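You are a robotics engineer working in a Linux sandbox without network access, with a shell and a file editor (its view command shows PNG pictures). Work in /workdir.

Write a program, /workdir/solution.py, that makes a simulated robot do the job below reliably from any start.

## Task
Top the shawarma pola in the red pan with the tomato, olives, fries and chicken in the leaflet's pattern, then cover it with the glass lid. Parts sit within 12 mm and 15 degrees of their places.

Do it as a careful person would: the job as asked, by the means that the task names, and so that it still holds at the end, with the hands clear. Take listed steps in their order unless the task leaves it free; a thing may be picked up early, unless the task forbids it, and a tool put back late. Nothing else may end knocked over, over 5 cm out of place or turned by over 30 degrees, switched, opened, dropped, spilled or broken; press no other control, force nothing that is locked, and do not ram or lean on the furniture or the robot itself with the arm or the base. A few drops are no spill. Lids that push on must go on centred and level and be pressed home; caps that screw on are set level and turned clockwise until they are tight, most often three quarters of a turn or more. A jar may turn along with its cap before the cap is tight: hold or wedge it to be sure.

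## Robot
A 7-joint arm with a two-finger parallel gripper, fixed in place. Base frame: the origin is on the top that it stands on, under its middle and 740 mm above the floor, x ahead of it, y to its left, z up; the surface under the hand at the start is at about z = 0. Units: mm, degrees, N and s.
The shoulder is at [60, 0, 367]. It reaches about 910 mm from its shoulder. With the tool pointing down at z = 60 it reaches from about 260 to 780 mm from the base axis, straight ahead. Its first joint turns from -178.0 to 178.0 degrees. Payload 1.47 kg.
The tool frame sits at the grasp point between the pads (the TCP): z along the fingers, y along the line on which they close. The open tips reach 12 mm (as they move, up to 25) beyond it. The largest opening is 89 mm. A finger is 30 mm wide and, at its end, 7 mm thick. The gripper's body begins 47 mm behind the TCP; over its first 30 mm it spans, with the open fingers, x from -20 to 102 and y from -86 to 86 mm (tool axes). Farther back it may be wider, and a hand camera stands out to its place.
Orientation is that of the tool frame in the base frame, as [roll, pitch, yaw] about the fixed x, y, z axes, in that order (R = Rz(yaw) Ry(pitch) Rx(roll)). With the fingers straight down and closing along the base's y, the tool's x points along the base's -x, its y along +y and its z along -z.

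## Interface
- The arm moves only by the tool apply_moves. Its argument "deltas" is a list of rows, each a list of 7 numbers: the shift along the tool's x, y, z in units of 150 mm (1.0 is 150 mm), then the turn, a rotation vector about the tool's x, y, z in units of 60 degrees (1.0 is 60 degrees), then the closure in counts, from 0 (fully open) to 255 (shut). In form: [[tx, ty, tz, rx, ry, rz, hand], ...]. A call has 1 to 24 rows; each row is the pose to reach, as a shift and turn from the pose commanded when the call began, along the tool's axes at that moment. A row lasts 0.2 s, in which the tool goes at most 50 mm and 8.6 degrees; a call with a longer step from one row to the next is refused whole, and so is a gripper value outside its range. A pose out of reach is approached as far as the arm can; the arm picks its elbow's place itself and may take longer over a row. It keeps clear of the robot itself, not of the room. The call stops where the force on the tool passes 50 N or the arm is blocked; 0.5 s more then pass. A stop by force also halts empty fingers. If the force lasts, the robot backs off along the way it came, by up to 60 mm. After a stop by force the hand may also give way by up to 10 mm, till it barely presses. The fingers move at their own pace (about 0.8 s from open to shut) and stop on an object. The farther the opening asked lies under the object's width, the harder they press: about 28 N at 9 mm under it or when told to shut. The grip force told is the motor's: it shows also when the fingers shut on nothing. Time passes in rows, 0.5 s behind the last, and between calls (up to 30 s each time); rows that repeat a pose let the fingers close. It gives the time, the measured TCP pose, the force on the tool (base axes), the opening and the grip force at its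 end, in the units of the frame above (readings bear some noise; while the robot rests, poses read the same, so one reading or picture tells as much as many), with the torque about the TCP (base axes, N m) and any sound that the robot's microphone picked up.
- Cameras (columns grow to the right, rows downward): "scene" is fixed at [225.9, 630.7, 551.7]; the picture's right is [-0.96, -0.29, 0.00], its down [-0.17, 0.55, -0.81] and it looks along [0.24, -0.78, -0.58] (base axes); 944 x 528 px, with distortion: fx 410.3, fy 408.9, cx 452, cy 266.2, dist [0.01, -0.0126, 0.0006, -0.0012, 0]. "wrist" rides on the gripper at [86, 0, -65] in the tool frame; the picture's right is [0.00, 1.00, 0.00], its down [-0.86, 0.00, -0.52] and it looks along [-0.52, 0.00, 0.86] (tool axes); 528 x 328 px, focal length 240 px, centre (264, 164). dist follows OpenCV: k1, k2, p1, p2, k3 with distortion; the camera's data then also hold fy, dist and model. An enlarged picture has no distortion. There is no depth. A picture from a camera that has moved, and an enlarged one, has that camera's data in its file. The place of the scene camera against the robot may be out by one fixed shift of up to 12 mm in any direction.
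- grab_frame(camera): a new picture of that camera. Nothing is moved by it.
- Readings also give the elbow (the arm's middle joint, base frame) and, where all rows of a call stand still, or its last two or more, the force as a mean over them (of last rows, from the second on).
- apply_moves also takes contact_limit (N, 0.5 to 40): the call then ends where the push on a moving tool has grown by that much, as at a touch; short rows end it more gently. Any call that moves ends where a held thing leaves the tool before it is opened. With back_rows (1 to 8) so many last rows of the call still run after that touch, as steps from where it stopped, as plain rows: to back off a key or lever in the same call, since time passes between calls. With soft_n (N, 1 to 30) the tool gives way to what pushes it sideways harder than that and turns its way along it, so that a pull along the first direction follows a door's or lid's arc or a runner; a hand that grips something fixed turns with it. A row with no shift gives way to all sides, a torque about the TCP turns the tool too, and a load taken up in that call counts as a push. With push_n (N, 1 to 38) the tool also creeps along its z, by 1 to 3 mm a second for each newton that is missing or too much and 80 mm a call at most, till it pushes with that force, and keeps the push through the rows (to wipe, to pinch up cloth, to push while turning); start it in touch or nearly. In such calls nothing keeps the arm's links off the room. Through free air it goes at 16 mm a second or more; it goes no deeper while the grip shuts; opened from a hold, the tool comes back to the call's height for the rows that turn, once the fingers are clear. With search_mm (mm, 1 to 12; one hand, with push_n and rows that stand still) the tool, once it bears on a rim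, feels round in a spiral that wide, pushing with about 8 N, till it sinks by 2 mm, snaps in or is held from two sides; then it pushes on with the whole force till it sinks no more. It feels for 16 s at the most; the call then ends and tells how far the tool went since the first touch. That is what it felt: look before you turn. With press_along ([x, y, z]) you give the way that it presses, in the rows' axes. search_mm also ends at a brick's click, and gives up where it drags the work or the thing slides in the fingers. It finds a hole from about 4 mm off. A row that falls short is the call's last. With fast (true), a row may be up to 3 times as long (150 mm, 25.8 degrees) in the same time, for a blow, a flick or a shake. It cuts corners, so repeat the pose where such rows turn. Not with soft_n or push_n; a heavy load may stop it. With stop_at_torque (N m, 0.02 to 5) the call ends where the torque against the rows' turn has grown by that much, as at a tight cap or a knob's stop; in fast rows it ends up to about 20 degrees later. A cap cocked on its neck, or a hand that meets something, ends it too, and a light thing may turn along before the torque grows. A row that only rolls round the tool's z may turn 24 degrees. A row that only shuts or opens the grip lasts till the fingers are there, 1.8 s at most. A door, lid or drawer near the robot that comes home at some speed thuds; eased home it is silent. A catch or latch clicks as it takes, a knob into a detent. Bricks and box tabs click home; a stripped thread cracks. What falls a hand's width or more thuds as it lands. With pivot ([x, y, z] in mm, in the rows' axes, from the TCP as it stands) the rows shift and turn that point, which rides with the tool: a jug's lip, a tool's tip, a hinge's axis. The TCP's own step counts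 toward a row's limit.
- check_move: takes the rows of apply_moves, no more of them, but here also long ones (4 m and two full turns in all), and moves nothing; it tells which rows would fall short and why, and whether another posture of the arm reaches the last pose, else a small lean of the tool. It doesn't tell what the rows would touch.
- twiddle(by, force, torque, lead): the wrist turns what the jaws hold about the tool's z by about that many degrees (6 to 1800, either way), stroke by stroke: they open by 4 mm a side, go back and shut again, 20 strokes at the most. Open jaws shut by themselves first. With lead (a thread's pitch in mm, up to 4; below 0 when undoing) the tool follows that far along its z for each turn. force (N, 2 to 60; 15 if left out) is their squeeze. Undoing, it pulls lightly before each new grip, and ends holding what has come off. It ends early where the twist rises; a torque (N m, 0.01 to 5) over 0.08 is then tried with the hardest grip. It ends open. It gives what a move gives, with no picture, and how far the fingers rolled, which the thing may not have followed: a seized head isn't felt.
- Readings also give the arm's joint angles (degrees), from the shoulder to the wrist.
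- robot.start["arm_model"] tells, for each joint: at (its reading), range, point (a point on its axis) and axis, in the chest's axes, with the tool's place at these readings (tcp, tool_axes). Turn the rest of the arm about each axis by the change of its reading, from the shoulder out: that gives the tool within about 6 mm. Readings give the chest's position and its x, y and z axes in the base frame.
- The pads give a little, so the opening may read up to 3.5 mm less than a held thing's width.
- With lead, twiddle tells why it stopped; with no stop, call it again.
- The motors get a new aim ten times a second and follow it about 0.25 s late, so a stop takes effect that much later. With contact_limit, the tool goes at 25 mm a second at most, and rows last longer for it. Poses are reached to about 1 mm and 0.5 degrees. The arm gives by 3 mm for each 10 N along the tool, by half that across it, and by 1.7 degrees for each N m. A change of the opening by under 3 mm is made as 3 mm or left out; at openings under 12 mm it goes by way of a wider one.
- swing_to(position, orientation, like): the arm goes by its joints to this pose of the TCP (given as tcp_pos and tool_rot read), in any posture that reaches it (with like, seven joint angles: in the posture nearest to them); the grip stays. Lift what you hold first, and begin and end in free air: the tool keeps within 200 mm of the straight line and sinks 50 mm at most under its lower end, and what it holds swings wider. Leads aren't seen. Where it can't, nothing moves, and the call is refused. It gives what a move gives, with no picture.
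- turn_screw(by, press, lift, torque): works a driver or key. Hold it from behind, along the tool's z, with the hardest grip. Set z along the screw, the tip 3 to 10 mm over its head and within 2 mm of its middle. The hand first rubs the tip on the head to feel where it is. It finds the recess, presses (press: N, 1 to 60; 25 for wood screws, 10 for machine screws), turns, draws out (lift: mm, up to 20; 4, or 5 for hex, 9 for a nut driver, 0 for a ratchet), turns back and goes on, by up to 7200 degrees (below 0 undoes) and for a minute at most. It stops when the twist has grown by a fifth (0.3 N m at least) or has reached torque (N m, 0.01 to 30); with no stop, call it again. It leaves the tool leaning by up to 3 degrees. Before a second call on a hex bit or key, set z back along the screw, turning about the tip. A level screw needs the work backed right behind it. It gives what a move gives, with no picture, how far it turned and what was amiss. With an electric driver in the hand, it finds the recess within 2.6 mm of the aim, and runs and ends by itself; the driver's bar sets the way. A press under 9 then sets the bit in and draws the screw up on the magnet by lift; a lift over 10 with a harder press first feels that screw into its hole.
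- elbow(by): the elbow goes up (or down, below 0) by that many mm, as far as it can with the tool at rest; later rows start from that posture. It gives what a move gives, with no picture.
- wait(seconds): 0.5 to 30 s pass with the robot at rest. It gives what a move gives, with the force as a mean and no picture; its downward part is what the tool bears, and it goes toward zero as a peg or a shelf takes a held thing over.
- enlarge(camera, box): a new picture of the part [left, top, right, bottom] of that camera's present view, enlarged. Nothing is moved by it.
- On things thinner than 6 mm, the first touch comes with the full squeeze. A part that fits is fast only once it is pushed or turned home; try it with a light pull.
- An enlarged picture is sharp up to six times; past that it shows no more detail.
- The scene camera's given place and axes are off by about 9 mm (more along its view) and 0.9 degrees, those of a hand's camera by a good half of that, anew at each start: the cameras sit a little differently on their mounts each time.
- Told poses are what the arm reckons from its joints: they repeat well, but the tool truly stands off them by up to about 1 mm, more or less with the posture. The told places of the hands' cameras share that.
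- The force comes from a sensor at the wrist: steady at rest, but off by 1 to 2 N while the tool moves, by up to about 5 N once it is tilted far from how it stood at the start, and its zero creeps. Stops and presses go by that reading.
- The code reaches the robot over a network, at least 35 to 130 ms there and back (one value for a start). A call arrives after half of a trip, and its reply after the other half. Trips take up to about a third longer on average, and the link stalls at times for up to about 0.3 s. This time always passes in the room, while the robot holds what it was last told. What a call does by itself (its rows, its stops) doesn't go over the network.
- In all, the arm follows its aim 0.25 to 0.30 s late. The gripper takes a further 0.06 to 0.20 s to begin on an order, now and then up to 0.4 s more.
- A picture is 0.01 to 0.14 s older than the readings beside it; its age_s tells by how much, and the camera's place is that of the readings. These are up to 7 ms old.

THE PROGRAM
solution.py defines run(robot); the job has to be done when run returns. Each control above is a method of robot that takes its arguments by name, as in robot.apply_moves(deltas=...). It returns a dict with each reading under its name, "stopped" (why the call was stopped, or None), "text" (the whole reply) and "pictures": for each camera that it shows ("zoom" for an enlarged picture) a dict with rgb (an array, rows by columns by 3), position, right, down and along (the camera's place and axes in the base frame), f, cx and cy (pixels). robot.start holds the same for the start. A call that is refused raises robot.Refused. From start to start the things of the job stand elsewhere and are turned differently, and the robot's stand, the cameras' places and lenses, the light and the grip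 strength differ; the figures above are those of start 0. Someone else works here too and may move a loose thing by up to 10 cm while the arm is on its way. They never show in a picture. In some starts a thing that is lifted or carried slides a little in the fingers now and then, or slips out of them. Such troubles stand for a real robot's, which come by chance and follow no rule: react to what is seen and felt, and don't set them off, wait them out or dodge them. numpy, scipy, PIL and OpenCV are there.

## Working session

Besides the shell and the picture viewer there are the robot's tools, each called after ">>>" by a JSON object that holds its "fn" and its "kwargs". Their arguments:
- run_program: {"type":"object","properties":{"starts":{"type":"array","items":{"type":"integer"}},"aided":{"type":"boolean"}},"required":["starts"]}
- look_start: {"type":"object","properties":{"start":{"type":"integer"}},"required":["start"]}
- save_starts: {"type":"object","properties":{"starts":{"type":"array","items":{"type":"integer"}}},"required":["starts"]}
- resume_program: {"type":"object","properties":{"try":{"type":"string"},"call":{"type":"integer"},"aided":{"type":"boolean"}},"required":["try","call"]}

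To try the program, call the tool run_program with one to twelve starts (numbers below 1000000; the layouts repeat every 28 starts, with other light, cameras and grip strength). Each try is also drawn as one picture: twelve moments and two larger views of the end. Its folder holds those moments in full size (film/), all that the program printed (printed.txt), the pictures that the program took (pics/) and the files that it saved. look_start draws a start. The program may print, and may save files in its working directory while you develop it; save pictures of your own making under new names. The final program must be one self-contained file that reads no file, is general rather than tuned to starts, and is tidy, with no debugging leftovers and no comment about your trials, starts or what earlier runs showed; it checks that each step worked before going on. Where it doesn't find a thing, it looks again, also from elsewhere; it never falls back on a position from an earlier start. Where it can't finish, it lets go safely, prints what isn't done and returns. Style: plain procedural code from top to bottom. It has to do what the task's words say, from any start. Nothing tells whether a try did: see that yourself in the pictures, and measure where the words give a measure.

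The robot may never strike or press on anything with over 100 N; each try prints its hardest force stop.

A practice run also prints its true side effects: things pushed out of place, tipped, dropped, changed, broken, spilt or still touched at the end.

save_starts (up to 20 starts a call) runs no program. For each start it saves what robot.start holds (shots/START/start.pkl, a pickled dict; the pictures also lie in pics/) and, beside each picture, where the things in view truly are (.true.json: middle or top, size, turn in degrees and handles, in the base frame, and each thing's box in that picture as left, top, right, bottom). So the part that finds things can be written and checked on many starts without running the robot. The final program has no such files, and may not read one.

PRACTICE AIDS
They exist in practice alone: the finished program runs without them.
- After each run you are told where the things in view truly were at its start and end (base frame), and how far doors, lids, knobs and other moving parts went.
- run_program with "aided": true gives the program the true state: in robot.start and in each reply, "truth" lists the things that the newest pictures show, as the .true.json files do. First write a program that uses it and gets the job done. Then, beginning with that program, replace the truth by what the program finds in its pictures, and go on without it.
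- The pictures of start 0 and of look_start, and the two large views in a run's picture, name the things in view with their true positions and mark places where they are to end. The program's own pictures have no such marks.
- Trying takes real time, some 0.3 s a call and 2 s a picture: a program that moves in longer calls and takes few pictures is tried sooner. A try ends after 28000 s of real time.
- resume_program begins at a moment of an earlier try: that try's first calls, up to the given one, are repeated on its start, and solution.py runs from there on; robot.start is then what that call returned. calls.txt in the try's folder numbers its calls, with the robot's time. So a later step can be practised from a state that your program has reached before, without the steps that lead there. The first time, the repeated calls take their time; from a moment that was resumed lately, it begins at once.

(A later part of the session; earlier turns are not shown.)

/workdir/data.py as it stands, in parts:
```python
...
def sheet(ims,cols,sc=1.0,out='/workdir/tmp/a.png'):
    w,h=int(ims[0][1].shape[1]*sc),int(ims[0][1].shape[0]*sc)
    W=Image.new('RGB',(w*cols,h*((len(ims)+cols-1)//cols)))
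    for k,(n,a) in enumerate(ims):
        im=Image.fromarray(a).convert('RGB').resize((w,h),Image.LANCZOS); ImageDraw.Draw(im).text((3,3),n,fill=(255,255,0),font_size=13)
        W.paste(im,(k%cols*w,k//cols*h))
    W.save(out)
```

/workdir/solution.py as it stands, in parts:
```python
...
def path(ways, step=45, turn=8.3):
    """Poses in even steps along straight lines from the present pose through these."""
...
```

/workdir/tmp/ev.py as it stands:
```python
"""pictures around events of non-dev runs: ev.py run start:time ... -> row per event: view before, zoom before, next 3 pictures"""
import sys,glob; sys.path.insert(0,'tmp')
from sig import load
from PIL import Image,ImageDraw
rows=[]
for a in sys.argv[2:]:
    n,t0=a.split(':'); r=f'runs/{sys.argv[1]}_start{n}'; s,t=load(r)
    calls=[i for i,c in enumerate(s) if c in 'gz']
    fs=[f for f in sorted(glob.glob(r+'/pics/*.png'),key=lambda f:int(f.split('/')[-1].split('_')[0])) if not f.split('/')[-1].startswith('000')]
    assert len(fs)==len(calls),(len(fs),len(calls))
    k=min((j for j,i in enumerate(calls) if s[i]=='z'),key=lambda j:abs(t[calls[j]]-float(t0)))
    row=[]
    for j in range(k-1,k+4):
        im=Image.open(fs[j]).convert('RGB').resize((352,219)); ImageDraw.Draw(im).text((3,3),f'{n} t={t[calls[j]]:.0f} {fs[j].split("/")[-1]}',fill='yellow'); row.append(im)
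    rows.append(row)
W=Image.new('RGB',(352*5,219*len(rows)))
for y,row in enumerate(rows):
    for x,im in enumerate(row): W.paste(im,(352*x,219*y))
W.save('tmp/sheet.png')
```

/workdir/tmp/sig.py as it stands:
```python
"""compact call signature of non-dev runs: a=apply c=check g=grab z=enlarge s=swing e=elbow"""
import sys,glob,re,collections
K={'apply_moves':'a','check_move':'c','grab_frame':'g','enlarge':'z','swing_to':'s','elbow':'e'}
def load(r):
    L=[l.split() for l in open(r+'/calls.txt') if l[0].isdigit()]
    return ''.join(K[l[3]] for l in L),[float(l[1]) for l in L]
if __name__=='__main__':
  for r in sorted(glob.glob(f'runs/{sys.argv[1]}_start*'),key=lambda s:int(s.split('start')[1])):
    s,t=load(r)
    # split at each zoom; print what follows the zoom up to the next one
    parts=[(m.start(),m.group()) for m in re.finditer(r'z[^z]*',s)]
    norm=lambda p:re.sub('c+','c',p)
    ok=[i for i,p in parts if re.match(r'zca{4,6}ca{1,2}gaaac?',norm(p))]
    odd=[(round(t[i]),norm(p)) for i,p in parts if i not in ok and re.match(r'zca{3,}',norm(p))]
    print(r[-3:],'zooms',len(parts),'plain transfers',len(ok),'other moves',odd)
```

View /workdir/tmp/sheet.png

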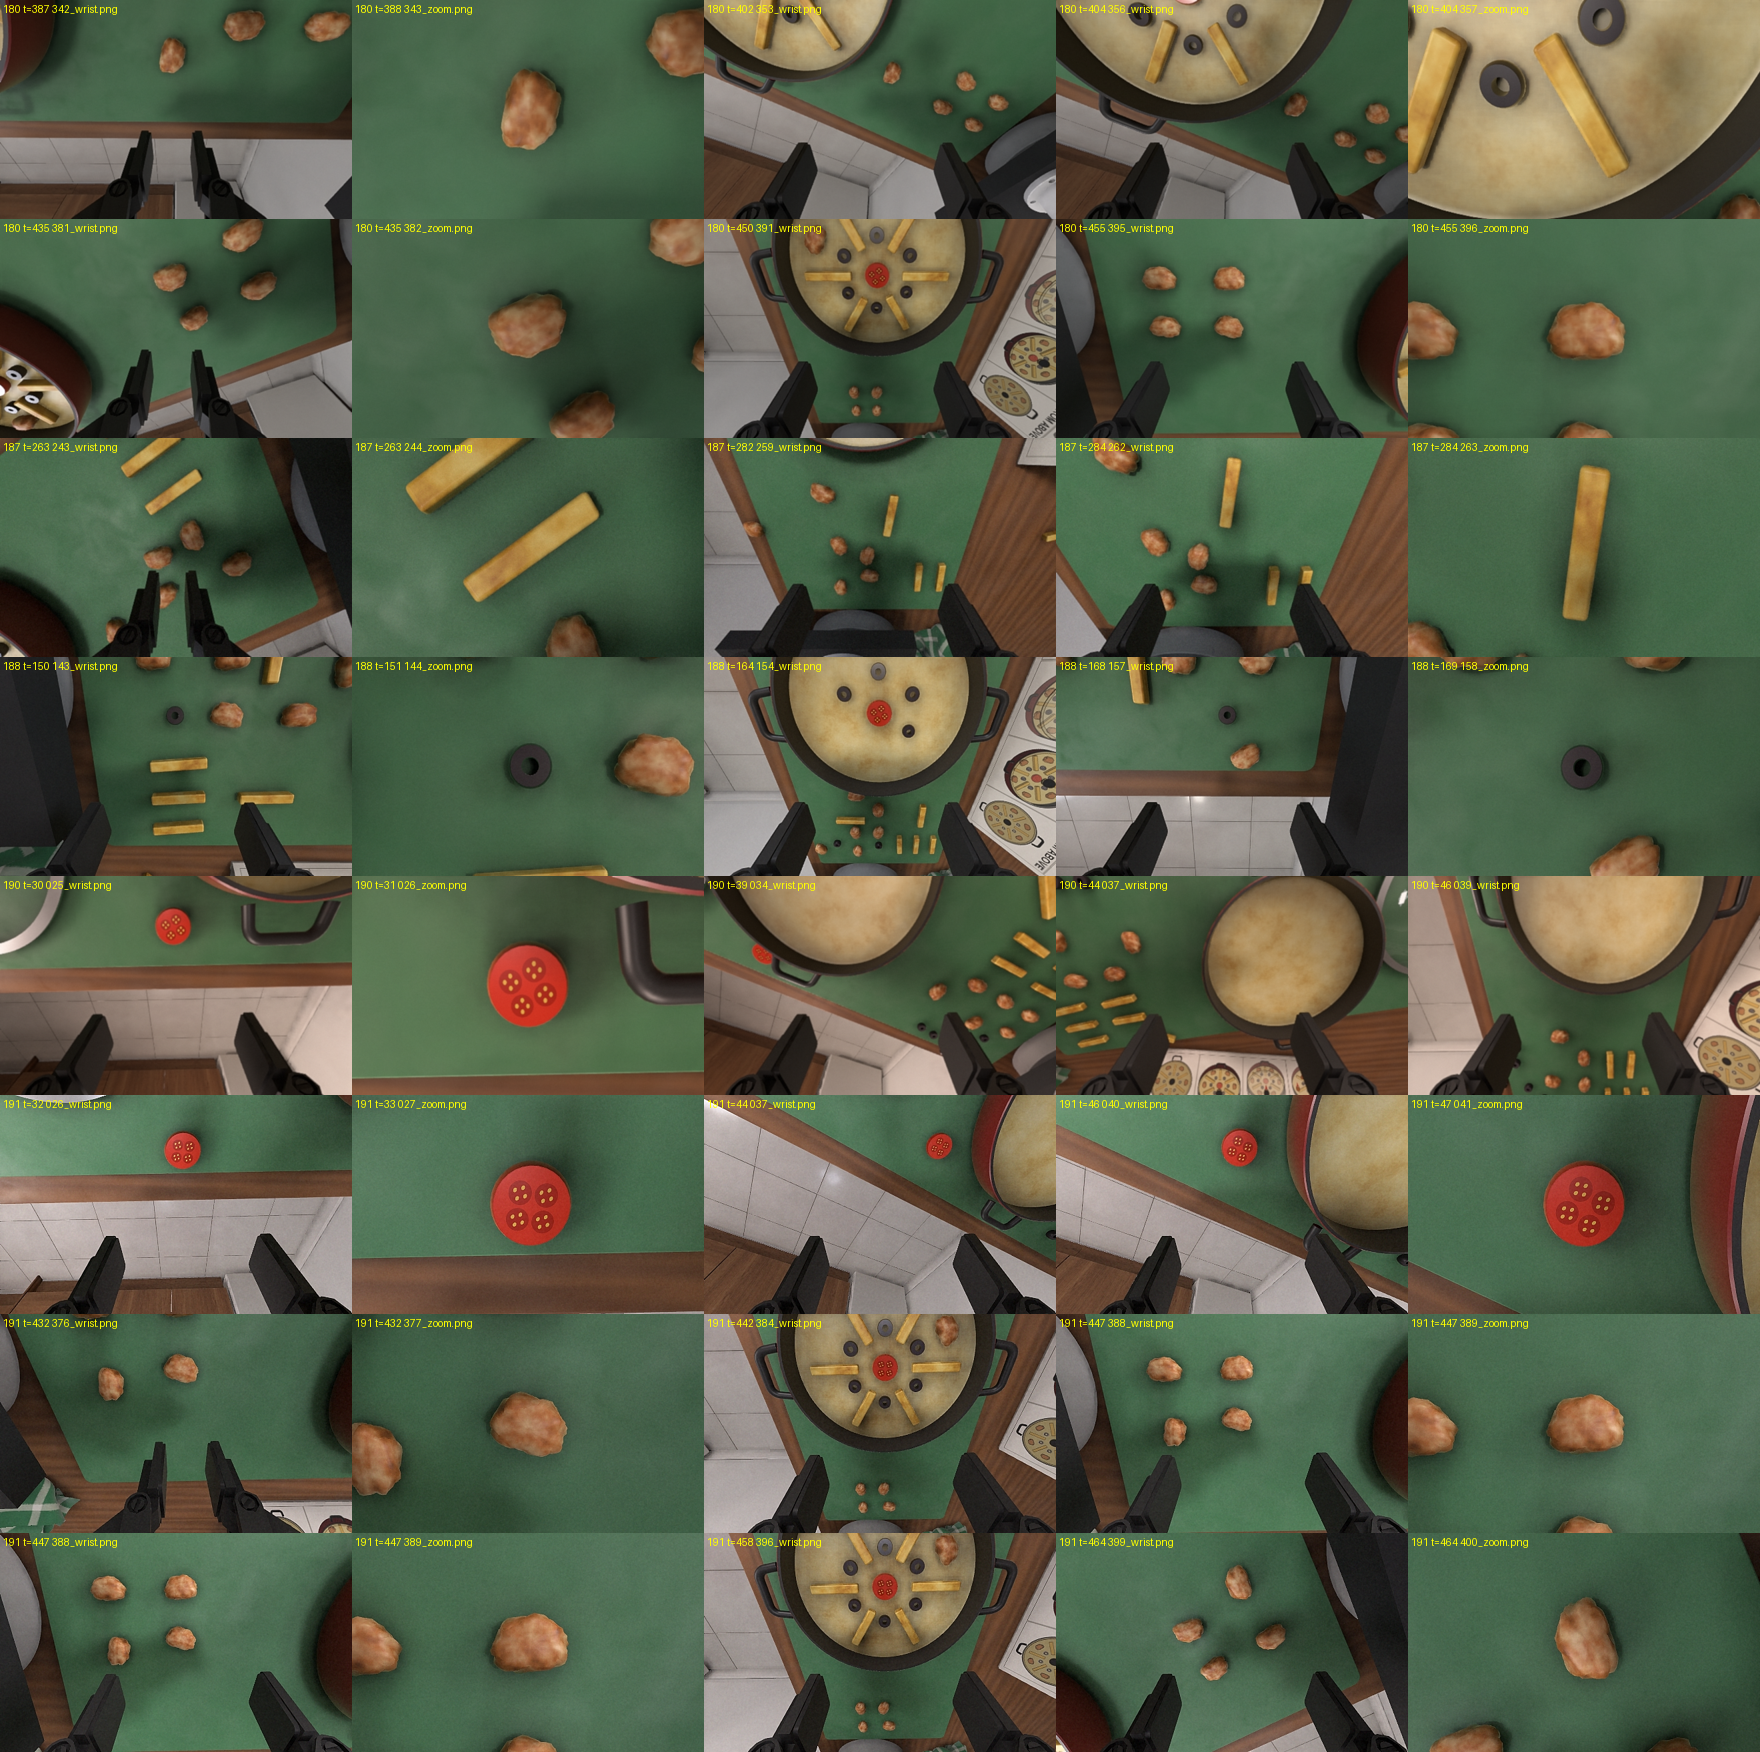

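```bash
cd /workdir && awk '($1>113 && $1<130) || ($1>435 && $1<450)' runs/028_start158/log.txt | cut -c1-300 | grep -v " view \| map "; grep -h "  move " runs/02[128]_start*/log.txt | sed 's/.*  move //; s/ to \[.*//; s/row [0-9]*/row N/' | sort | uniq -c | sort -rn | head
```

```text
 114.1 c97 examine olive [262.1  82.2  15. ] 0.0 tilt 0.0 share 0.86
 114.1 c97    truth err [-0.9  0.2  0. ] yaw 0.0 err 0.0 tilt 0
 114.1 c97 misfit olive 2 26.34
 114.1 c98 plan 4.0 grasp [262.1  82.2  36.2 -90.    0.   -0. ] 30 drop [527.9 -88.8  56.9 -90.    0.   -0. ]
 118.9 c100   move stopped in row 1: the arm was blocked (arm near the robot's  to [262.1  82.2  36.2 -90.    0.    0. ] off [ 0.3  0.3 57.7 -0.1 -0.2  0. ] F [-0.1, -0.1, 0.2] J [-2.1, -9.6, 34.6, 177.7, 28.2, 11.7, 94.5]
 118.9 c100 MISSED
 122.7 c104 pan check 79 0.31
 125.8 c108 examine olive [211.8  70.1  15. ] 0.0 tilt 0.0 share 0.88
 125.8 c108    truth err [-51.2 -11.9   0. ] yaw 0.0 err 0.0 tilt 0
 125.8 c108 misfit olive 0 27.02
 125.8 c109   short row 4 (row 4: the arm would meet the robot's body; short by 25.0 mm and 0.0 degrees; another posture of the ar
 125.8 c110   short row 3, 4, 5 (row 3: the arm would meet the robot's body; short by 7.0 mm and 0.0 degrees; another posture of t
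 125.8 c111   short row 4 (row 4: the arm would meet the robot's body; short by 25.0 mm and 0.0 degrees; another posture of the ar
 125.8 c112   short row 4 (row 4: the arm would meet the robot's body; short by 25.0 mm and 0.0 degrees; another posture of the ar
 125.8 c113   short row 4 (row 4: the arm would meet the robot's body; short by 23.0 mm and 0.0 degrees; another posture of the ar
 125.8 c114   short row 4 (row 4: the arm would meet the robot's body; short by 25.0 mm and 0.0 degrees; another posture of the ar
 125.8 c115   short row 3, 4, 5 (row 3: the arm would meet the robot's body; short by 7.0 mm and 0.0 degrees; another posture of t
 125.8 c116   short row 4 (row 4: the arm would meet the robot's body; short by 25.0 mm and 0.0 degrees; another posture of the ar
 125.8 c117   short row 4 (row 4: the arm would meet the robot's body; short by 25.0 mm and 0.0 degrees; another posture of the ar
 125.8 c118   short row 4 (row 4: the arm would meet the robot's body; short by 23.0 mm and 0.0 degrees; another posture of the ar
 125.8 c118 NO PLAN
 435.6 c346 examine chicken [299.2 -19.8  17.8] 159.0 tilt 0.0 share 0.87
 435.6 c346    truth err [ 1.2  0.2 -0.2] yaw 161.0 err -2.0 tilt 0
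 435.6 c346   spot -0.04
 435.6 c346 misfit chicken 5 25.17
 435.6 c347 plan 15.9 grasp [299.2 -19.8  35.9 -21.    0.    0. ] 34 drop [595.8  28.7  58.4 -30.    3.5   6.1]
 442.2 c349   move stopped in row 2: the arm was blocked (arm near the robot's  to [299.2 -19.8  35.9 -21.    0.    0. ] off [-0.3 -1.1 59.5  0.3 -0.  -0. ] F [-0.3, -0.2, 0.1] J [-42.3, -7.1, 45.7, 174.0, 25.1, 12.1, -0.8]
 442.2 c349 MISSED
 445.8 c353 pan check 79 0.26
     65 stopped in row N: the force on the tool changed by as much a
     34 stopped in row N: the force on the tool changed by as much 
     29 
     13 stopped in row N: the held thing left the tool; the commande
      2 stopped in row N: the arm was blocked (arm near the robot's 
```

```bash
cd /workdir; md5sum solution.py final_v2.py
```

```text
95306c0b8aaaaaa79766a5c62f5b781b  solution.py
95306c0b8aaaaaa79766a5c62f5b781b  final_v2.py
```

>>> {"fn": "run_program", "kwargs": {"starts": [192,193,194,195,196,198,199,202,205,207]}}

```text
start 192: the program ran to its end; ended at 587 s after 465 calls; force stops 0; side effects: none; picture: runs/034_start192/film.png
truly, at the start (base frame, mm): red nonstick pan middle [559.0, -44.0, 38.0], turned -179.0 degrees; glass lid middle [906.0, 2.0, 40.0], turned 176.0 degrees; french fry middle [296.0, -219.0, 16.0], turned -60.0 degrees; chicken piece middle [354.0, -45.0, 18.0], turned -179.0 degrees; french fry middle [221.0, -191.0, 16.0], turned 142.0 degrees; chicken piece middle [279.0, 99.0, 18.0], turned -87.0 degrees; olive ring middle [388.0, 121.0, 15.0], turned 171.0 degrees; french fry middle [335.0, -140.0, 16.0], turned -178.0 degrees; chicken piece middle [204.0, -47.0, 18.0], turned 176.0 degrees; olive ring middle [317.0, 68.0, 15.0], turned 1.0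 degrees; french fry middle [230.0, -141.0, 16.0], turned -176.0 degrees; chicken piece middle [339.0, 134.0, 13.0], turned -170.0 degrees; olive ring middle [214.0, 101.0, 15.0], turned -11.0 degrees; french fry middle [281.0, -107.0, 16.0], turned -89.0 degrees; chicken piece middle [278.0, 8.0, 18.0], turned -178.0 degrees; olive ring middle [217.0, 67.0, 15.0], turned 1.0 degrees
truly, at the end (base frame, mm): red nonstick pan middle [559.0, -44.0, 38.0], turned -179.0 degrees; glass lid middle [558.0, -44.0, 89.0], turned 176.0 degrees; french fry middle [557.0, 26.0, 36.0], turned -89.0 degrees; chicken piece middle [646.0, -43.0, 38.0], turned 90.0 degrees; olive ring middle [536.0, -87.0, 35.0], turned 16.0 degrees; french fry middle [499.0, -79.0, 36.0], turned -150.0 degrees; chicken piece middle [514.0, -121.0, 38.0], turned -30.0 degrees; olive ring middle [583.0, -88.0, 35.0], turned 174.0 degrees; french fry middle [616.0, -8.0, 36.0], turned -150.0 degrees; chicken piece middle [514.0, 33.0, 38.0], turned -150.0 degrees; olive ring middle [606.0, -42.0, 35.0], turned 1.0 degrees; french fry middle [500.0, -11.0, 36.0], turned 150.0 degrees; chicken piece middle [604.0, -119.0, 38.0], turned 30.0 degrees; olive ring middle [533.0, 0.0, 35.0], turned -11.0 degrees; french fry middle [617.0, -77.0, 36.0], turned 150.0 degrees; chicken piece middle [601.0, 33.0, 38.0], turned 150.0 degrees
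The pola is topped and covered.

start 193: the program ran to its end; ended at 615 s after 484 calls; force stops 0; side effects: none; picture: runs/034_start193/film.png
truly, at the start (base frame, mm): red nonstick pan middle [553.0, -45.0, 38.0], turned -180.0 degrees; glass lid middle [874.0, 6.0, 40.0], turned 177.0 degrees; french fry middle [301.0, -211.0, 16.0], turned -24.0 degrees; chicken piece middle [366.0, 75.0, 18.0], turned -69.0 degrees; olive ring middle [266.0, 134.0, 9.0], turned -71.0 degrees; french fry middle [223.0, -180.0, 16.0], turned -175.0 degrees; chicken piece middle [273.0, -43.0, 18.0], turned 165.0 degrees; olive ring middle [402.0, -39.0, 15.0], turned -155.0 degrees; french fry middle [328.0, -138.0, 16.0], turned -179.0 degrees; chicken piece middle [198.0, -43.0, 18.0], turned 176.0 degrees; olive ring middle [313.0, 70.0, 15.0], turned 0.0 degrees; french fry middle [223.0, -138.0, 16.0], turned -177.0 degrees; chicken piece middle [394.0, 12.0, 18.0], turned -106.0 degrees; olive ring middle [250.0, 20.0, 15.0], turned -42.0 degrees; french fry middle [328.0, -96.0, 16.0], turned -176.0 degrees; chicken piece middle [295.0, 23.0, 18.0], turned 120.0 degrees
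truly, at the end (base frame, mm): red nonstick pan middle [553.0, -45.0, 38.0], turned -180.0 degrees; glass lid middle [552.0, -45.0, 89.0], turned 178.0 degrees; french fry middle [553.0, 21.0, 36.0], turned -89.0 degrees; chicken piece middle [596.0, -121.0, 38.0], turned 30.0 degrees; olive ring middle [503.0, -49.0, 35.0], turned -75.0 degrees; french fry middle [493.0, -80.0, 36.0], turned -150.0 degrees; chicken piece middle [509.0, -121.0, 38.0], turned -30.0 degrees; olive ring middle [528.0, -87.0, 35.0], turned -154.0 degrees; french fry middle [612.0, -79.0, 36.0], turned 150.0 degrees; chicken piece middle [509.0, 31.0, 38.0], turned -150.0 degrees; olive ring middle [578.0, -87.0, 35.0], turned 0.0 degrees; french fry middle [494.0, -12.0, 36.0], turned 150.0 degrees; chicken piece middle [642.0, -44.0, 38.0], turned 89.0 degrees; olive ring middle [578.0, -2.0, 35.0], turned -44.0 degrees; french fry middle [611.0, -12.0, 36.0], turned -150.0 degrees; chicken piece middle [597.0, 32.0, 38.0], turned 150.0 degrees
The pola is topped and covered.

start 194: the program ran to its end; ended at 620 s after 520 calls; force stops 0; side effects: none; picture: runs/034_start194/film.png
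truly, at the start (base frame, mm): red nonstick pan middle [553.0, -45.0, 38.0], turned -180.0 degrees; glass lid middle [874.0, -60.0, 40.0], turned -90.0 degrees; french fry middle [305.0, -218.0, 15.0], turned 102.0 degrees; chicken piece middle [368.0, 85.0, 18.0], turned -108.0 degrees; olive ring middle [397.0, 31.0, 15.0], turned -60.0 degrees; french fry middle [223.0, -180.0, 16.0], turned -175.0 degrees; chicken piece middle [273.0, -43.0, 18.0], turned 165.0 degrees; olive ring middle [393.0, -40.0, 15.0], turned -55.0 degrees; french fry middle [328.0, -138.0, 16.0], turned -179.0 degrees; chicken piece middle [223.0, -60.0, 18.0], turned -2.0 degrees; olive ring middle [318.0, 87.0, 15.0], turned -163.0 degrees; french fry middle [223.0, -138.0, 16.0], turned -177.0 degrees; chicken piece middle [348.0, 11.0, 18.0], turned 168.0 degrees; olive ring middle [230.0, 64.0, 15.0], turned 80.0 degrees; french fry middle [328.0, -96.0, 16.0], turned -176.0 degrees; chicken piece middle [273.0, 11.0, 18.0], turned -178.0 degrees
truly, at the end (base frame, mm): red nonstick pan middle [608.0, -75.0, 38.0], turned 180.0 degrees; glass lid middle [724.0, -62.0, 78.0], turned -91.0 degrees; french fry middle [607.0, -6.0, 36.0], turned 90.0 degrees; chicken piece middle [651.0, -151.0, 38.0], turned 29.0 degrees; olive ring middle [657.0, -76.0, 35.0], turned -60.0 degrees; french fry middle [548.0, -110.0, 36.0], turned -150.0 degrees; chicken piece middle [650.0, 2.0, 38.0], turned 149.0 degrees; olive ring middle [632.0, -117.0, 35.0], turned -54.0 degrees; french fry middle [665.0, -108.0, 36.0], turned 150.0 degrees; chicken piece middle [564.0, 4.0, 38.0], turned -150.0 degrees; olive ring middle [632.0, -32.0, 35.0], turned -162.0 degrees; french fry middle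 [549.0, -42.0, 36.0], turned 150.0 degrees; chicken piece middle [696.0, -75.0, 38.0], turned 90.0 degrees; olive ring middle [583.0, -118.0, 35.0], turned 81.0 degrees; french fry middle [667.0, -41.0, 36.0], turned -150.0 degrees; chicken piece middle [564.0, -152.0, 38.0], turned -29.0 degrees
Not done: the lid was not found.

start 195: the program ran to its end; ended at 640 s after 525 calls; force stops 0; side effects: none; picture: runs/034_start195/film.png
truly, at the start (base frame, mm): red nonstick pan middle [553.0, -45.0, 38.0], turned -180.0 degrees; glass lid middle [866.0, -75.0, 40.0], turned -7.0 degrees; french fry middle [297.0, -240.0, 12.0], turned -119.0 degrees; chicken piece middle [393.0, -57.0, 18.0], turned -43.0 degrees; olive ring middle [347.0, 134.0, 10.0], turned 88.0 degrees; french fry middle [223.0, -180.0, 16.0], turned -175.0 degrees; chicken piece middle [297.0, -54.0, 18.0], turned 74.0 degrees; olive ring middle [398.0, 53.0, 15.0], turned 39.0 degrees; french fry middle [328.0, -138.0, 16.0], turned -179.0 degrees; chicken piece middle [198.0, -43.0, 18.0], turned 176.0 degrees; olive ring middle [329.0, 52.0, 15.0], turned -147.0 degrees; french fry middle [223.0, -138.0, 16.0], turned -177.0 degrees; chicken piece middle [348.0, 11.0, 18.0], turned 168.0 degrees; olive ring middle [248.0, -28.0, 15.0], turned -38.0 degrees; french fry middle [328.0, -96.0, 16.0], turned -176.0 degrees; chicken piece middle [273.0, 11.0, 18.0], turned -178.0 degrees
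truly, at the end (base frame, mm): red nonstick pan middle [553.0, -45.0, 38.0], turned -180.0 degrees; glass lid middle [552.0, -46.0, 89.0], turned -7.0 degrees; french fry middle [551.0, 22.0, 36.0], turned 91.0 degrees; chicken piece middle [642.0, -45.0, 38.0], turned 91.0 degrees; olive ring middle [529.0, -89.0, 35.0], turned 89.0 degrees; french fry middle [493.0, -80.0, 36.0], turned -150.0 degrees; chicken piece middle [596.0, 31.0, 38.0], turned 151.0 degrees; olive ring middle [578.0, -87.0, 35.0], turned 42.0 degrees; french fry middle [611.0, -78.0, 36.0], turned 151.0 degrees; chicken piece middle [508.0, 31.0, 38.0], turned -149.0 degrees; olive ring middle [602.0, -45.0, 35.0], turned -145.0 degrees; french fry middle [493.0, -11.0, 36.0], turned 150.0 degrees; olive ring middle [502.0, -45.0, 35.0], turned -39.0 degrees; french fry middle [611.0, -11.0, 36.0], turned -150.0 degrees; chicken piece middle [506.0, -121.0, 38.0], turned -29.0 degrees; olive ring middle [577.0, -3.0, 35.0], turned 93.0 degrees
The pola is topped and covered.

start 196: the program ran to its end; ended at 650 s after 506 calls; force stops 0; side effects: none; picture: runs/034_start196/film.png
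truly, at the start (base frame, mm): red nonstick pan middle [553.0, -45.0, 38.0], turned -180.0 degrees; glass lid middle [843.0, -108.0, 40.0], turned 91.0 degrees; french fry middle [290.0, -327.0, 6.0], turned 123.0 degrees; chicken piece middle [383.0, 1.0, 18.0], turned -154.0 degrees; olive ring middle [413.0, 70.0, 15.0], turned 0.0 degrees; french fry middle [223.0, -180.0, 16.0], turned -175.0 degrees; chicken piece middle [273.0, -43.0, 18.0], turned 165.0 degrees; olive ring middle [362.0, -50.0, 15.0], turned -62.0 degrees; french fry middle [328.0, -138.0, 16.0], turned -179.0 degrees; chicken piece middle [198.0, -43.0, 18.0], turned 176.0 degrees; olive ring middle [313.0, 70.0, 15.0], turned 0.0 degrees; french fry middle [237.0, -144.0, 16.0], turned 177.0 degrees; chicken piece middle [271.0, 157.0, 8.0], turned -152.0 degrees; olive ring middle [250.0, 71.0, 15.0], turned 160.0 degrees; french fry middle [328.0, -96.0, 16.0], turned -176.0 degrees; chicken piece middle [273.0, 11.0, 18.0], turned -178.0 degrees
truly, at the end (base frame, mm): red nonstick pan middle [553.0, -45.0, 38.0], turned 180.0 degrees; glass lid middle [553.0, -44.0, 89.0], turned 91.0 degrees; french fry middle [493.0, -78.0, 36.0], turned -149.0 degrees; chicken piece middle [641.0, -45.0, 38.0], turned 90.0 degrees; olive ring middle [577.0, -87.0, 35.0], turned 0.0 degrees; french fry middle [493.0, -10.0, 36.0], turned 150.0 degrees; chicken piece middle [597.0, -121.0, 38.0], turned 30.0 degrees; olive ring middle [602.0, -44.0, 35.0], turned -48.0 degrees; french fry middle [611.0, -78.0, 36.0], turned 150.0 degrees; chicken piece middle [464.0, -44.0, 38.0], turned -90.0 degrees; olive ring middle [577.0, -3.0, 35.0], turned 0.0 degrees; french fry middle [553.0, 23.0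, 36.0], turned -90.0 degrees; chicken piece middle [509.0, -121.0, 38.0], turned -30.0 degrees; olive ring middle [527.0, -87.0, 35.0], turned 160.0 degrees; french fry middle [610.0, -10.0, 36.0], turned -150.0 degrees; chicken piece middle [596.0, 31.0, 38.0], turned 150.0 degrees
The pola is topped and covered.

start 198: the program ran to its end; ended at 672 s after 520 calls; force stops 0; side effects: none; picture: runs/034_start198/film.png
truly, at the start (base frame, mm): red nonstick pan middle [553.0, -95.0, 38.0], turned -180.0 degrees; glass lid middle [872.0, -45.0, 40.0], turned 90.0 degrees; french fry middle [221.0, -334.0, 6.0], turned -121.0 degrees; chicken piece middle [348.0, -93.0, 18.0], turned -180.0 degrees; olive ring middle [281.0, 83.0, 10.0], turned -166.0 degrees; french fry middle [223.0, -230.0, 16.0], turned -175.0 degrees; chicken piece middle [273.0, -93.0, 18.0], turned 165.0 degrees; olive ring middle [401.0, 84.0, 10.0], turned -51.0 degrees; french fry middle [328.0, -188.0, 16.0], turned -179.0 degrees; chicken piece middle [198.0, -93.0, 18.0], turned 176.0 degrees; olive ring middle [323.0, 30.0, 15.0], turned -48.0 degrees; french fry middle [223.0, -188.0, 16.0], turned -177.0 degrees; chicken piece middle [382.0, -36.0, 18.0], turned -30.0 degrees; olive ring middle [263.0, 32.0, 15.0], turned 0.0 degrees; french fry middle [328.0, -146.0, 16.0], turned -176.0 degrees; chicken piece middle [296.0, -31.0, 18.0], turned -126.0 degrees
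truly, at the end (base frame, mm): red nonstick pan middle [553.0, -95.0, 38.0], turned -180.0 degrees; glass lid middle [553.0, -94.0, 89.0], turned 90.0 degrees; french fry middle [493.0, -128.0, 36.0], turned -151.0 degrees; olive ring middle [528.0, -138.0, 35.0], turned -165.0 degrees; french fry middle [493.0, -58.0, 36.0], turned 150.0 degrees; chicken piece middle [506.0, -169.0, 38.0], turned -30.0 degrees; olive ring middle [503.0, -95.0, 35.0], turned -46.0 degrees; french fry middle [612.0, -130.0, 36.0], turned 150.0 degrees; chicken piece middle [464.0, -93.0, 38.0], turned -90.0 degrees; olive ring middle [602.0, -94.0, 35.0], turned -48.0 degrees; french fry middle [552.0, -163.0, 36.0], turned 89.0 degrees; chicken piece middle [640.0, -98.0, 38.0], turned 89.0 degrees; olive ring middle [577.0, -52.0, 35.0], turned -1.0 degrees; french fry middle [612.0, -61.0, 36.0], turned -150.0 degrees; chicken piece middle [596.0, -18.0, 38.0], turned 150.0 degrees; french fry middle [553.0, -26.0, 36.0], turned -91.0 degrees
The pola is topped and covered.

start 199: the program ran to its end; ended at 667 s after 554 calls; force stops 0; side effects: none; picture: runs/034_start199/film.png
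truly, at the start (base frame, mm): red nonstick pan middle [553.0, -45.0, 38.0], turned -180.0 degrees; glass lid middle [891.0, -67.0, 40.0], turned 175.0 degrees; french fry middle [244.0, -281.0, 6.0], turned -89.0 degrees; chicken piece middle [290.0, 120.0, 18.0], turned 169.0 degrees; olive ring middle [219.0, 133.0, 10.0], turned 176.0 degrees; french fry middle [223.0, -180.0, 16.0], turned -175.0 degrees; chicken piece middle [273.0, -43.0, 18.0], turned 165.0 degrees; olive ring middle [394.0, -45.0, 15.0], turned -149.0 degrees; french fry middle [306.0, -150.0, 16.0], turned 138.0 degrees; chicken piece middle [198.0, -43.0, 18.0], turned 176.0 degrees; olive ring middle [313.0, 70.0, 15.0], turned 0.0 degrees; french fry middle [223.0, -138.0, 16.0], turned -177.0 degrees; chicken piece middle [382.0, 33.0, 18.0], turned 11.0 degrees; olive ring middle [263.0, 82.0, 15.0], turned 0.0 degrees; french fry middle [328.0, -96.0, 16.0], turned -176.0 degrees; chicken piece middle [286.0, 25.0, 18.0], turned 96.0 degrees
truly, at the end (base frame, mm): red nonstick pan middle [553.0, -45.0, 38.0], turned 180.0 degrees; glass lid middle [552.0, -45.0, 89.0], turned 175.0 degrees; french fry middle [493.0, -79.0, 36.0], turned -150.0 degrees; chicken piece middle [510.0, -122.0, 38.0], turned -31.0 degrees; olive ring middle [527.0, -3.0, 35.0], turned 170.0 degrees; french fry middle [493.0, -11.0, 36.0], turned 150.0 degrees; chicken piece middle [597.0, 31.0, 38.0], turned 150.0 degrees; olive ring middle [603.0, -45.0, 35.0], turned -149.0 degrees; french fry middle [611.0, -80.0, 36.0], turned 150.0 degrees; chicken piece middle [463.0, -43.0, 38.0], turned -89.0 degrees; olive ring middle [576.0, -89.0, 35.0], turned -1.0 degrees; french fry middle [553.0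, -114.0, 36.0], turned 90.0 degrees; chicken piece middle [640.0, -46.0, 38.0], turned 90.0 degrees; olive ring middle [577.0, -4.0, 35.0], turned 1.0 degrees; french fry middle [611.0, -12.0, 36.0], turned -150.0 degrees; chicken piece middle [596.0, -123.0, 38.0], turned 30.0 degrees
The pola is topped and covered.

start 202: the program ran to its end; ended at 801 s after 622 calls; force stops 0; side effects: none; picture: runs/034_start202/film.png
truly, at the start (base frame, mm): red nonstick pan middle [553.0, -45.0, 38.0], turned -180.0 degrees; glass lid middle [886.0, -42.0, 40.0], turned 180.0 degrees; french fry middle [243.0, -270.0, 6.0], turned -1.0 degrees; chicken piece middle [385.0, 7.0, 18.0], turned 176.0 degrees; olive ring middle [413.0, 70.0, 15.0], turned 0.0 degrees; french fry middle [223.0, -180.0, 16.0], turned -175.0 degrees; chicken piece middle [273.0, -43.0, 18.0], turned 165.0 degrees; olive ring middle [377.0, 65.0, 15.0], turned 137.0 degrees; french fry middle [328.0, -138.0, 16.0], turned -179.0 degrees; chicken piece middle [211.0, -31.0, 18.0], turned -20.0 degrees; olive ring middle [300.0, 96.0, 15.0], turned -30.0 degrees; french fry middle [223.0, -138.0, 16.0], turned -177.0 degrees; chicken piece middle [400.0, 160.0, 8.0], turned -7.0 degrees; olive ring middle [245.0, 12.0, 15.0], turned -1.0 degrees; french fry middle [328.0, -96.0, 16.0], turned -176.0 degrees; chicken piece middle [290.0, 22.0, 18.0], turned 26.0 degrees
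truly, at the end (base frame, mm): red nonstick pan middle [553.0, -45.0, 38.0], turned -180.0 degrees; glass lid middle [553.0, -45.0, 89.0], turned 180.0 degrees; french fry middle [494.0, -80.0, 36.0], turned 30.0 degrees; chicken piece middle [641.0, -44.0, 38.0], turned 90.0 degrees; olive ring middle [602.0, -45.0, 35.0], turned 0.0 degrees; french fry middle [495.0, -11.0, 36.0], turned 150.0 degrees; chicken piece middle [464.0, -47.0, 38.0], turned -90.0 degrees; olive ring middle [577.0, -3.0, 35.0], turned 145.0 degrees; french fry middle [611.0, -79.0, 36.0], turned 150.0 degrees; chicken piece middle [597.0, 32.0, 38.0], turned 149.0 degrees; olive ring middle [528.0, -86.0, 35.0], turned -31.0 degrees; french fry middle [553.0, -113.0, 36.0], turned 90.0 degrees; chicken piece middle [508.0, -121.0, 38.0], turned -28.0 degrees; french fry middle [611.0, -12.0, 36.0], turned -150.0 degrees; olive ring middle [528.0, -3.0, 35.0], turned 0.0 degrees; french fry middle [553.0, 23.0, 36.0], turned 90.0 degrees
The pola is topped and covered.

start 205: the program ran to its end; ended at 602 s after 487 calls; force stops 0; side effects: none; picture: runs/034_start205/film.png
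truly, at the start (base frame, mm): red nonstick pan middle [553.0, -45.0, 38.0], turned -180.0 degrees; glass lid middle [904.0, -77.0, 40.0], turned -94.0 degrees; french fry middle [192.0, -294.0, 6.0], turned -27.0 degrees; chicken piece middle [344.0, -61.0, 18.0], turned 175.0 degrees; olive ring middle [395.0, 34.0, 15.0], turned 68.0 degrees; french fry middle [223.0, -180.0, 16.0], turned -175.0 degrees; chicken piece middle [273.0, -43.0, 18.0], turned 165.0 degrees; olive ring middle [281.0, 139.0, 9.0], turned 177.0 degrees; french fry middle [337.0, -145.0, 16.0], turned 166.0 degrees; chicken piece middle [198.0, -43.0, 18.0], turned 176.0 degrees; olive ring middle [336.0, -13.0, 15.0], turned 177.0 degrees; french fry middle [223.0, -138.0, 16.0], turned -177.0 degrees; chicken piece middle [391.0, 138.0, 12.0], turned -174.0 degrees; olive ring middle [250.0, 50.0, 15.0], turned -112.0 degrees; french fry middle [328.0, -96.0, 16.0], turned -176.0 degrees; chicken piece middle [292.0, 5.0, 18.0], turned 99.0 degrees
truly, at the end (base frame, mm): red nonstick pan middle [553.0, -45.0, 38.0], turned -180.0 degrees; glass lid middle [552.0, -45.0, 89.0], turned -94.0 degrees; french fry middle [494.0, -77.0, 36.0], turned 30.0 degrees; chicken piece middle [640.0, -46.0, 38.0], turned 89.0 degrees; olive ring middle [528.0, -2.0, 35.0], turned 73.0 degrees; french fry middle [496.0, -10.0, 36.0], turned 150.0 degrees; chicken piece middle [510.0, -121.0, 38.0], turned -31.0 degrees; olive ring middle [502.0, -47.0, 35.0], turned -165.0 degrees; french fry middle [612.0, -80.0, 36.0], turned 150.0 degrees; chicken piece middle [465.0, -44.0, 38.0], turned -90.0 degrees; olive ring middle [577.0, -88.0, 35.0], turned 176.0 degrees; french fry middle [552.0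, -113.0, 36.0], turned 89.0 degrees; chicken piece middle [596.0, -121.0, 38.0], turned 29.0 degrees; olive ring middle [579.0, -4.0, 35.0], turned -112.0 degrees; french fry middle [612.0, -11.0, 36.0], turned -150.0 degrees; chicken piece middle [596.0, 31.0, 38.0], turned 150.0 degrees
The pola is topped and covered.

start 207: the program ran to its end; ended at 730 s after 566 calls; force stops 0; side effects: none; picture: runs/034_start207/film.png
truly, at the start (base frame, mm): red nonstick pan middle [553.0, -45.0, 38.0], turned -180.0 degrees; glass lid middle [860.0, 21.0, 40.0], turned 90.0 degrees; french fry middle [323.0, -343.0, 6.0], turned 10.0 degrees; chicken piece middle [348.0, -43.0, 18.0], turned -180.0 degrees; olive ring middle [391.0, -1.0, 15.0], turned -177.0 degrees; french fry middle [223.0, -180.0, 16.0], turned -175.0 degrees; chicken piece middle [273.0, -43.0, 18.0], turned 165.0 degrees; olive ring middle [373.0, 112.0, 15.0], turned 71.0 degrees; french fry middle [328.0, -138.0, 16.0], turned -179.0 degrees; chicken piece middle [198.0, -43.0, 18.0], turned 176.0 degrees; olive ring middle [304.0, 50.0, 15.0], turned -145.0 degrees; french fry middle [223.0, -138.0, 16.0], turned -177.0 degrees; chicken piece middle [323.0, 117.0, 18.0], turned -103.0 degrees; olive ring middle [263.0, 82.0, 15.0], turned 0.0 degrees; french fry middle [311.0, -111.0, 16.0], turned -178.0 degrees; chicken piece middle [273.0, 11.0, 18.0], turned -178.0 degrees
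truly, at the end (base frame, mm): red nonstick pan middle [553.0, -45.0, 38.0], turned 180.0 degrees; glass lid middle [553.0, -44.0, 89.0], turned 90.0 degrees; french fry middle [493.0, -80.0, 36.0], turned 30.0 degrees; chicken piece middle [641.0, -43.0, 38.0], turned 91.0 degrees; olive ring middle [602.0, -43.0, 35.0], turned -179.0 degrees; french fry middle [493.0, -10.0, 36.0], turned 151.0 degrees; chicken piece middle [598.0, -119.0, 38.0], turned 31.0 degrees; olive ring middle [577.0, -86.0, 35.0], turned 73.0 degrees; french fry middle [611.0, -11.0, 36.0], turned -149.0 degrees; chicken piece middle [510.0, 33.0, 38.0], turned -149.0 degrees; olive ring middle [578.0, -2.0, 35.0], turned -147.0 degrees; french fry middle [555.0, -110.0, 36.0], turned 91.0 degrees; chicken piece middle [464.0, -46.0, 38.0], turned -89.0 degrees; olive ring middle [528.0, -87.0, 35.0], turned 1.0 degrees; french fry middle [611.0, -77.0, 36.0], turned 151.0 degrees; chicken piece middle [595.0, 33.0, 38.0], turned 151.0 degrees
The pola is topped and covered.
```

```bash
cd /workdir && md5sum solution.py && python3 - <<'E'
import sys,glob,json; sys.path.insert(0,'tmp')
from sig import load
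from PIL import Image,ImageDraw
r='runs/034_start194'; s,t=load(r)
print(s[-75:]); print([ (i+1,s[i],t[i]) for i in range(len(s)-62,len(s)-28)])
calls=[i for i,c in enumerate(s) if c in 'gz']
fs=[f for f in sorted(glob.glob(r+'/pics/*.png'),key=lambda f:int(f.split('/')[-1].split('_')[0])) if not f.split('/')[-1].startswith('000')]
sel=list(range(len(fs)-16,len(fs)))
W=Image.new('RGB',(396*4,246*4))
for k,j in enumerate(sel):
    im=Image.open(fs[j]).convert('RGB').resize((396,246)); p=json.load(open(fs[j][:-3]+'json'))['position']
    ImageDraw.Draw(im).text((3,3),f'call {calls[j]+1} t={t[calls[j]]:.0f} {fs[j].split("/")[-1][:3]} {[round(v) for v in p]}',fill='yellow'); W.paste(im,(396*(k%4),246*(k//4)))
W.save('tmp/sheet.png')
E
```

```text
95306c0b8aaaaaa79766a5c62f5b781b  solution.py
cagzcaaaacagaaacagzcagcagcagcagcagzcagcagcaaaaaacagcagcagcagcagcagcagcagaas
[(459, 'a', 568.4), (460, 'a', 569.5), (461, 'c', 569.6), (462, 'a', 570.6), (463, 'g', 570.6), (464, 'z', 570.9), (465, 'c', 571.5), (466, 'a', 573.4), (467, 'g', 573.5), (468, 'c', 574.3), (469, 'a', 575.3), (470, 'g', 575.4), (471, 'c', 576.1), (472, 'a', 577.1), (473, 'g', 577.1), (474, 'c', 577.6), (475, 'a', 579.4), (476, 'g', 579.4), (477, 'c', 580.1), (478, 'a', 581.5), (479, 'g', 581.5), (480, 'z', 581.9), (481, 'c', 582.3), (482, 'a', 585.0), (483, 'g', 585.1), (484, 'c', 585.3), (485, 'a', 586.8), (486, 'g', 586.9), (487, 'c', 587.1), (488, 'a', 588.4), (489, 'a', 590.9), (490, 'a', 592.3), (491, 'a', 596.9), (492, 'a', 598.3)]
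```

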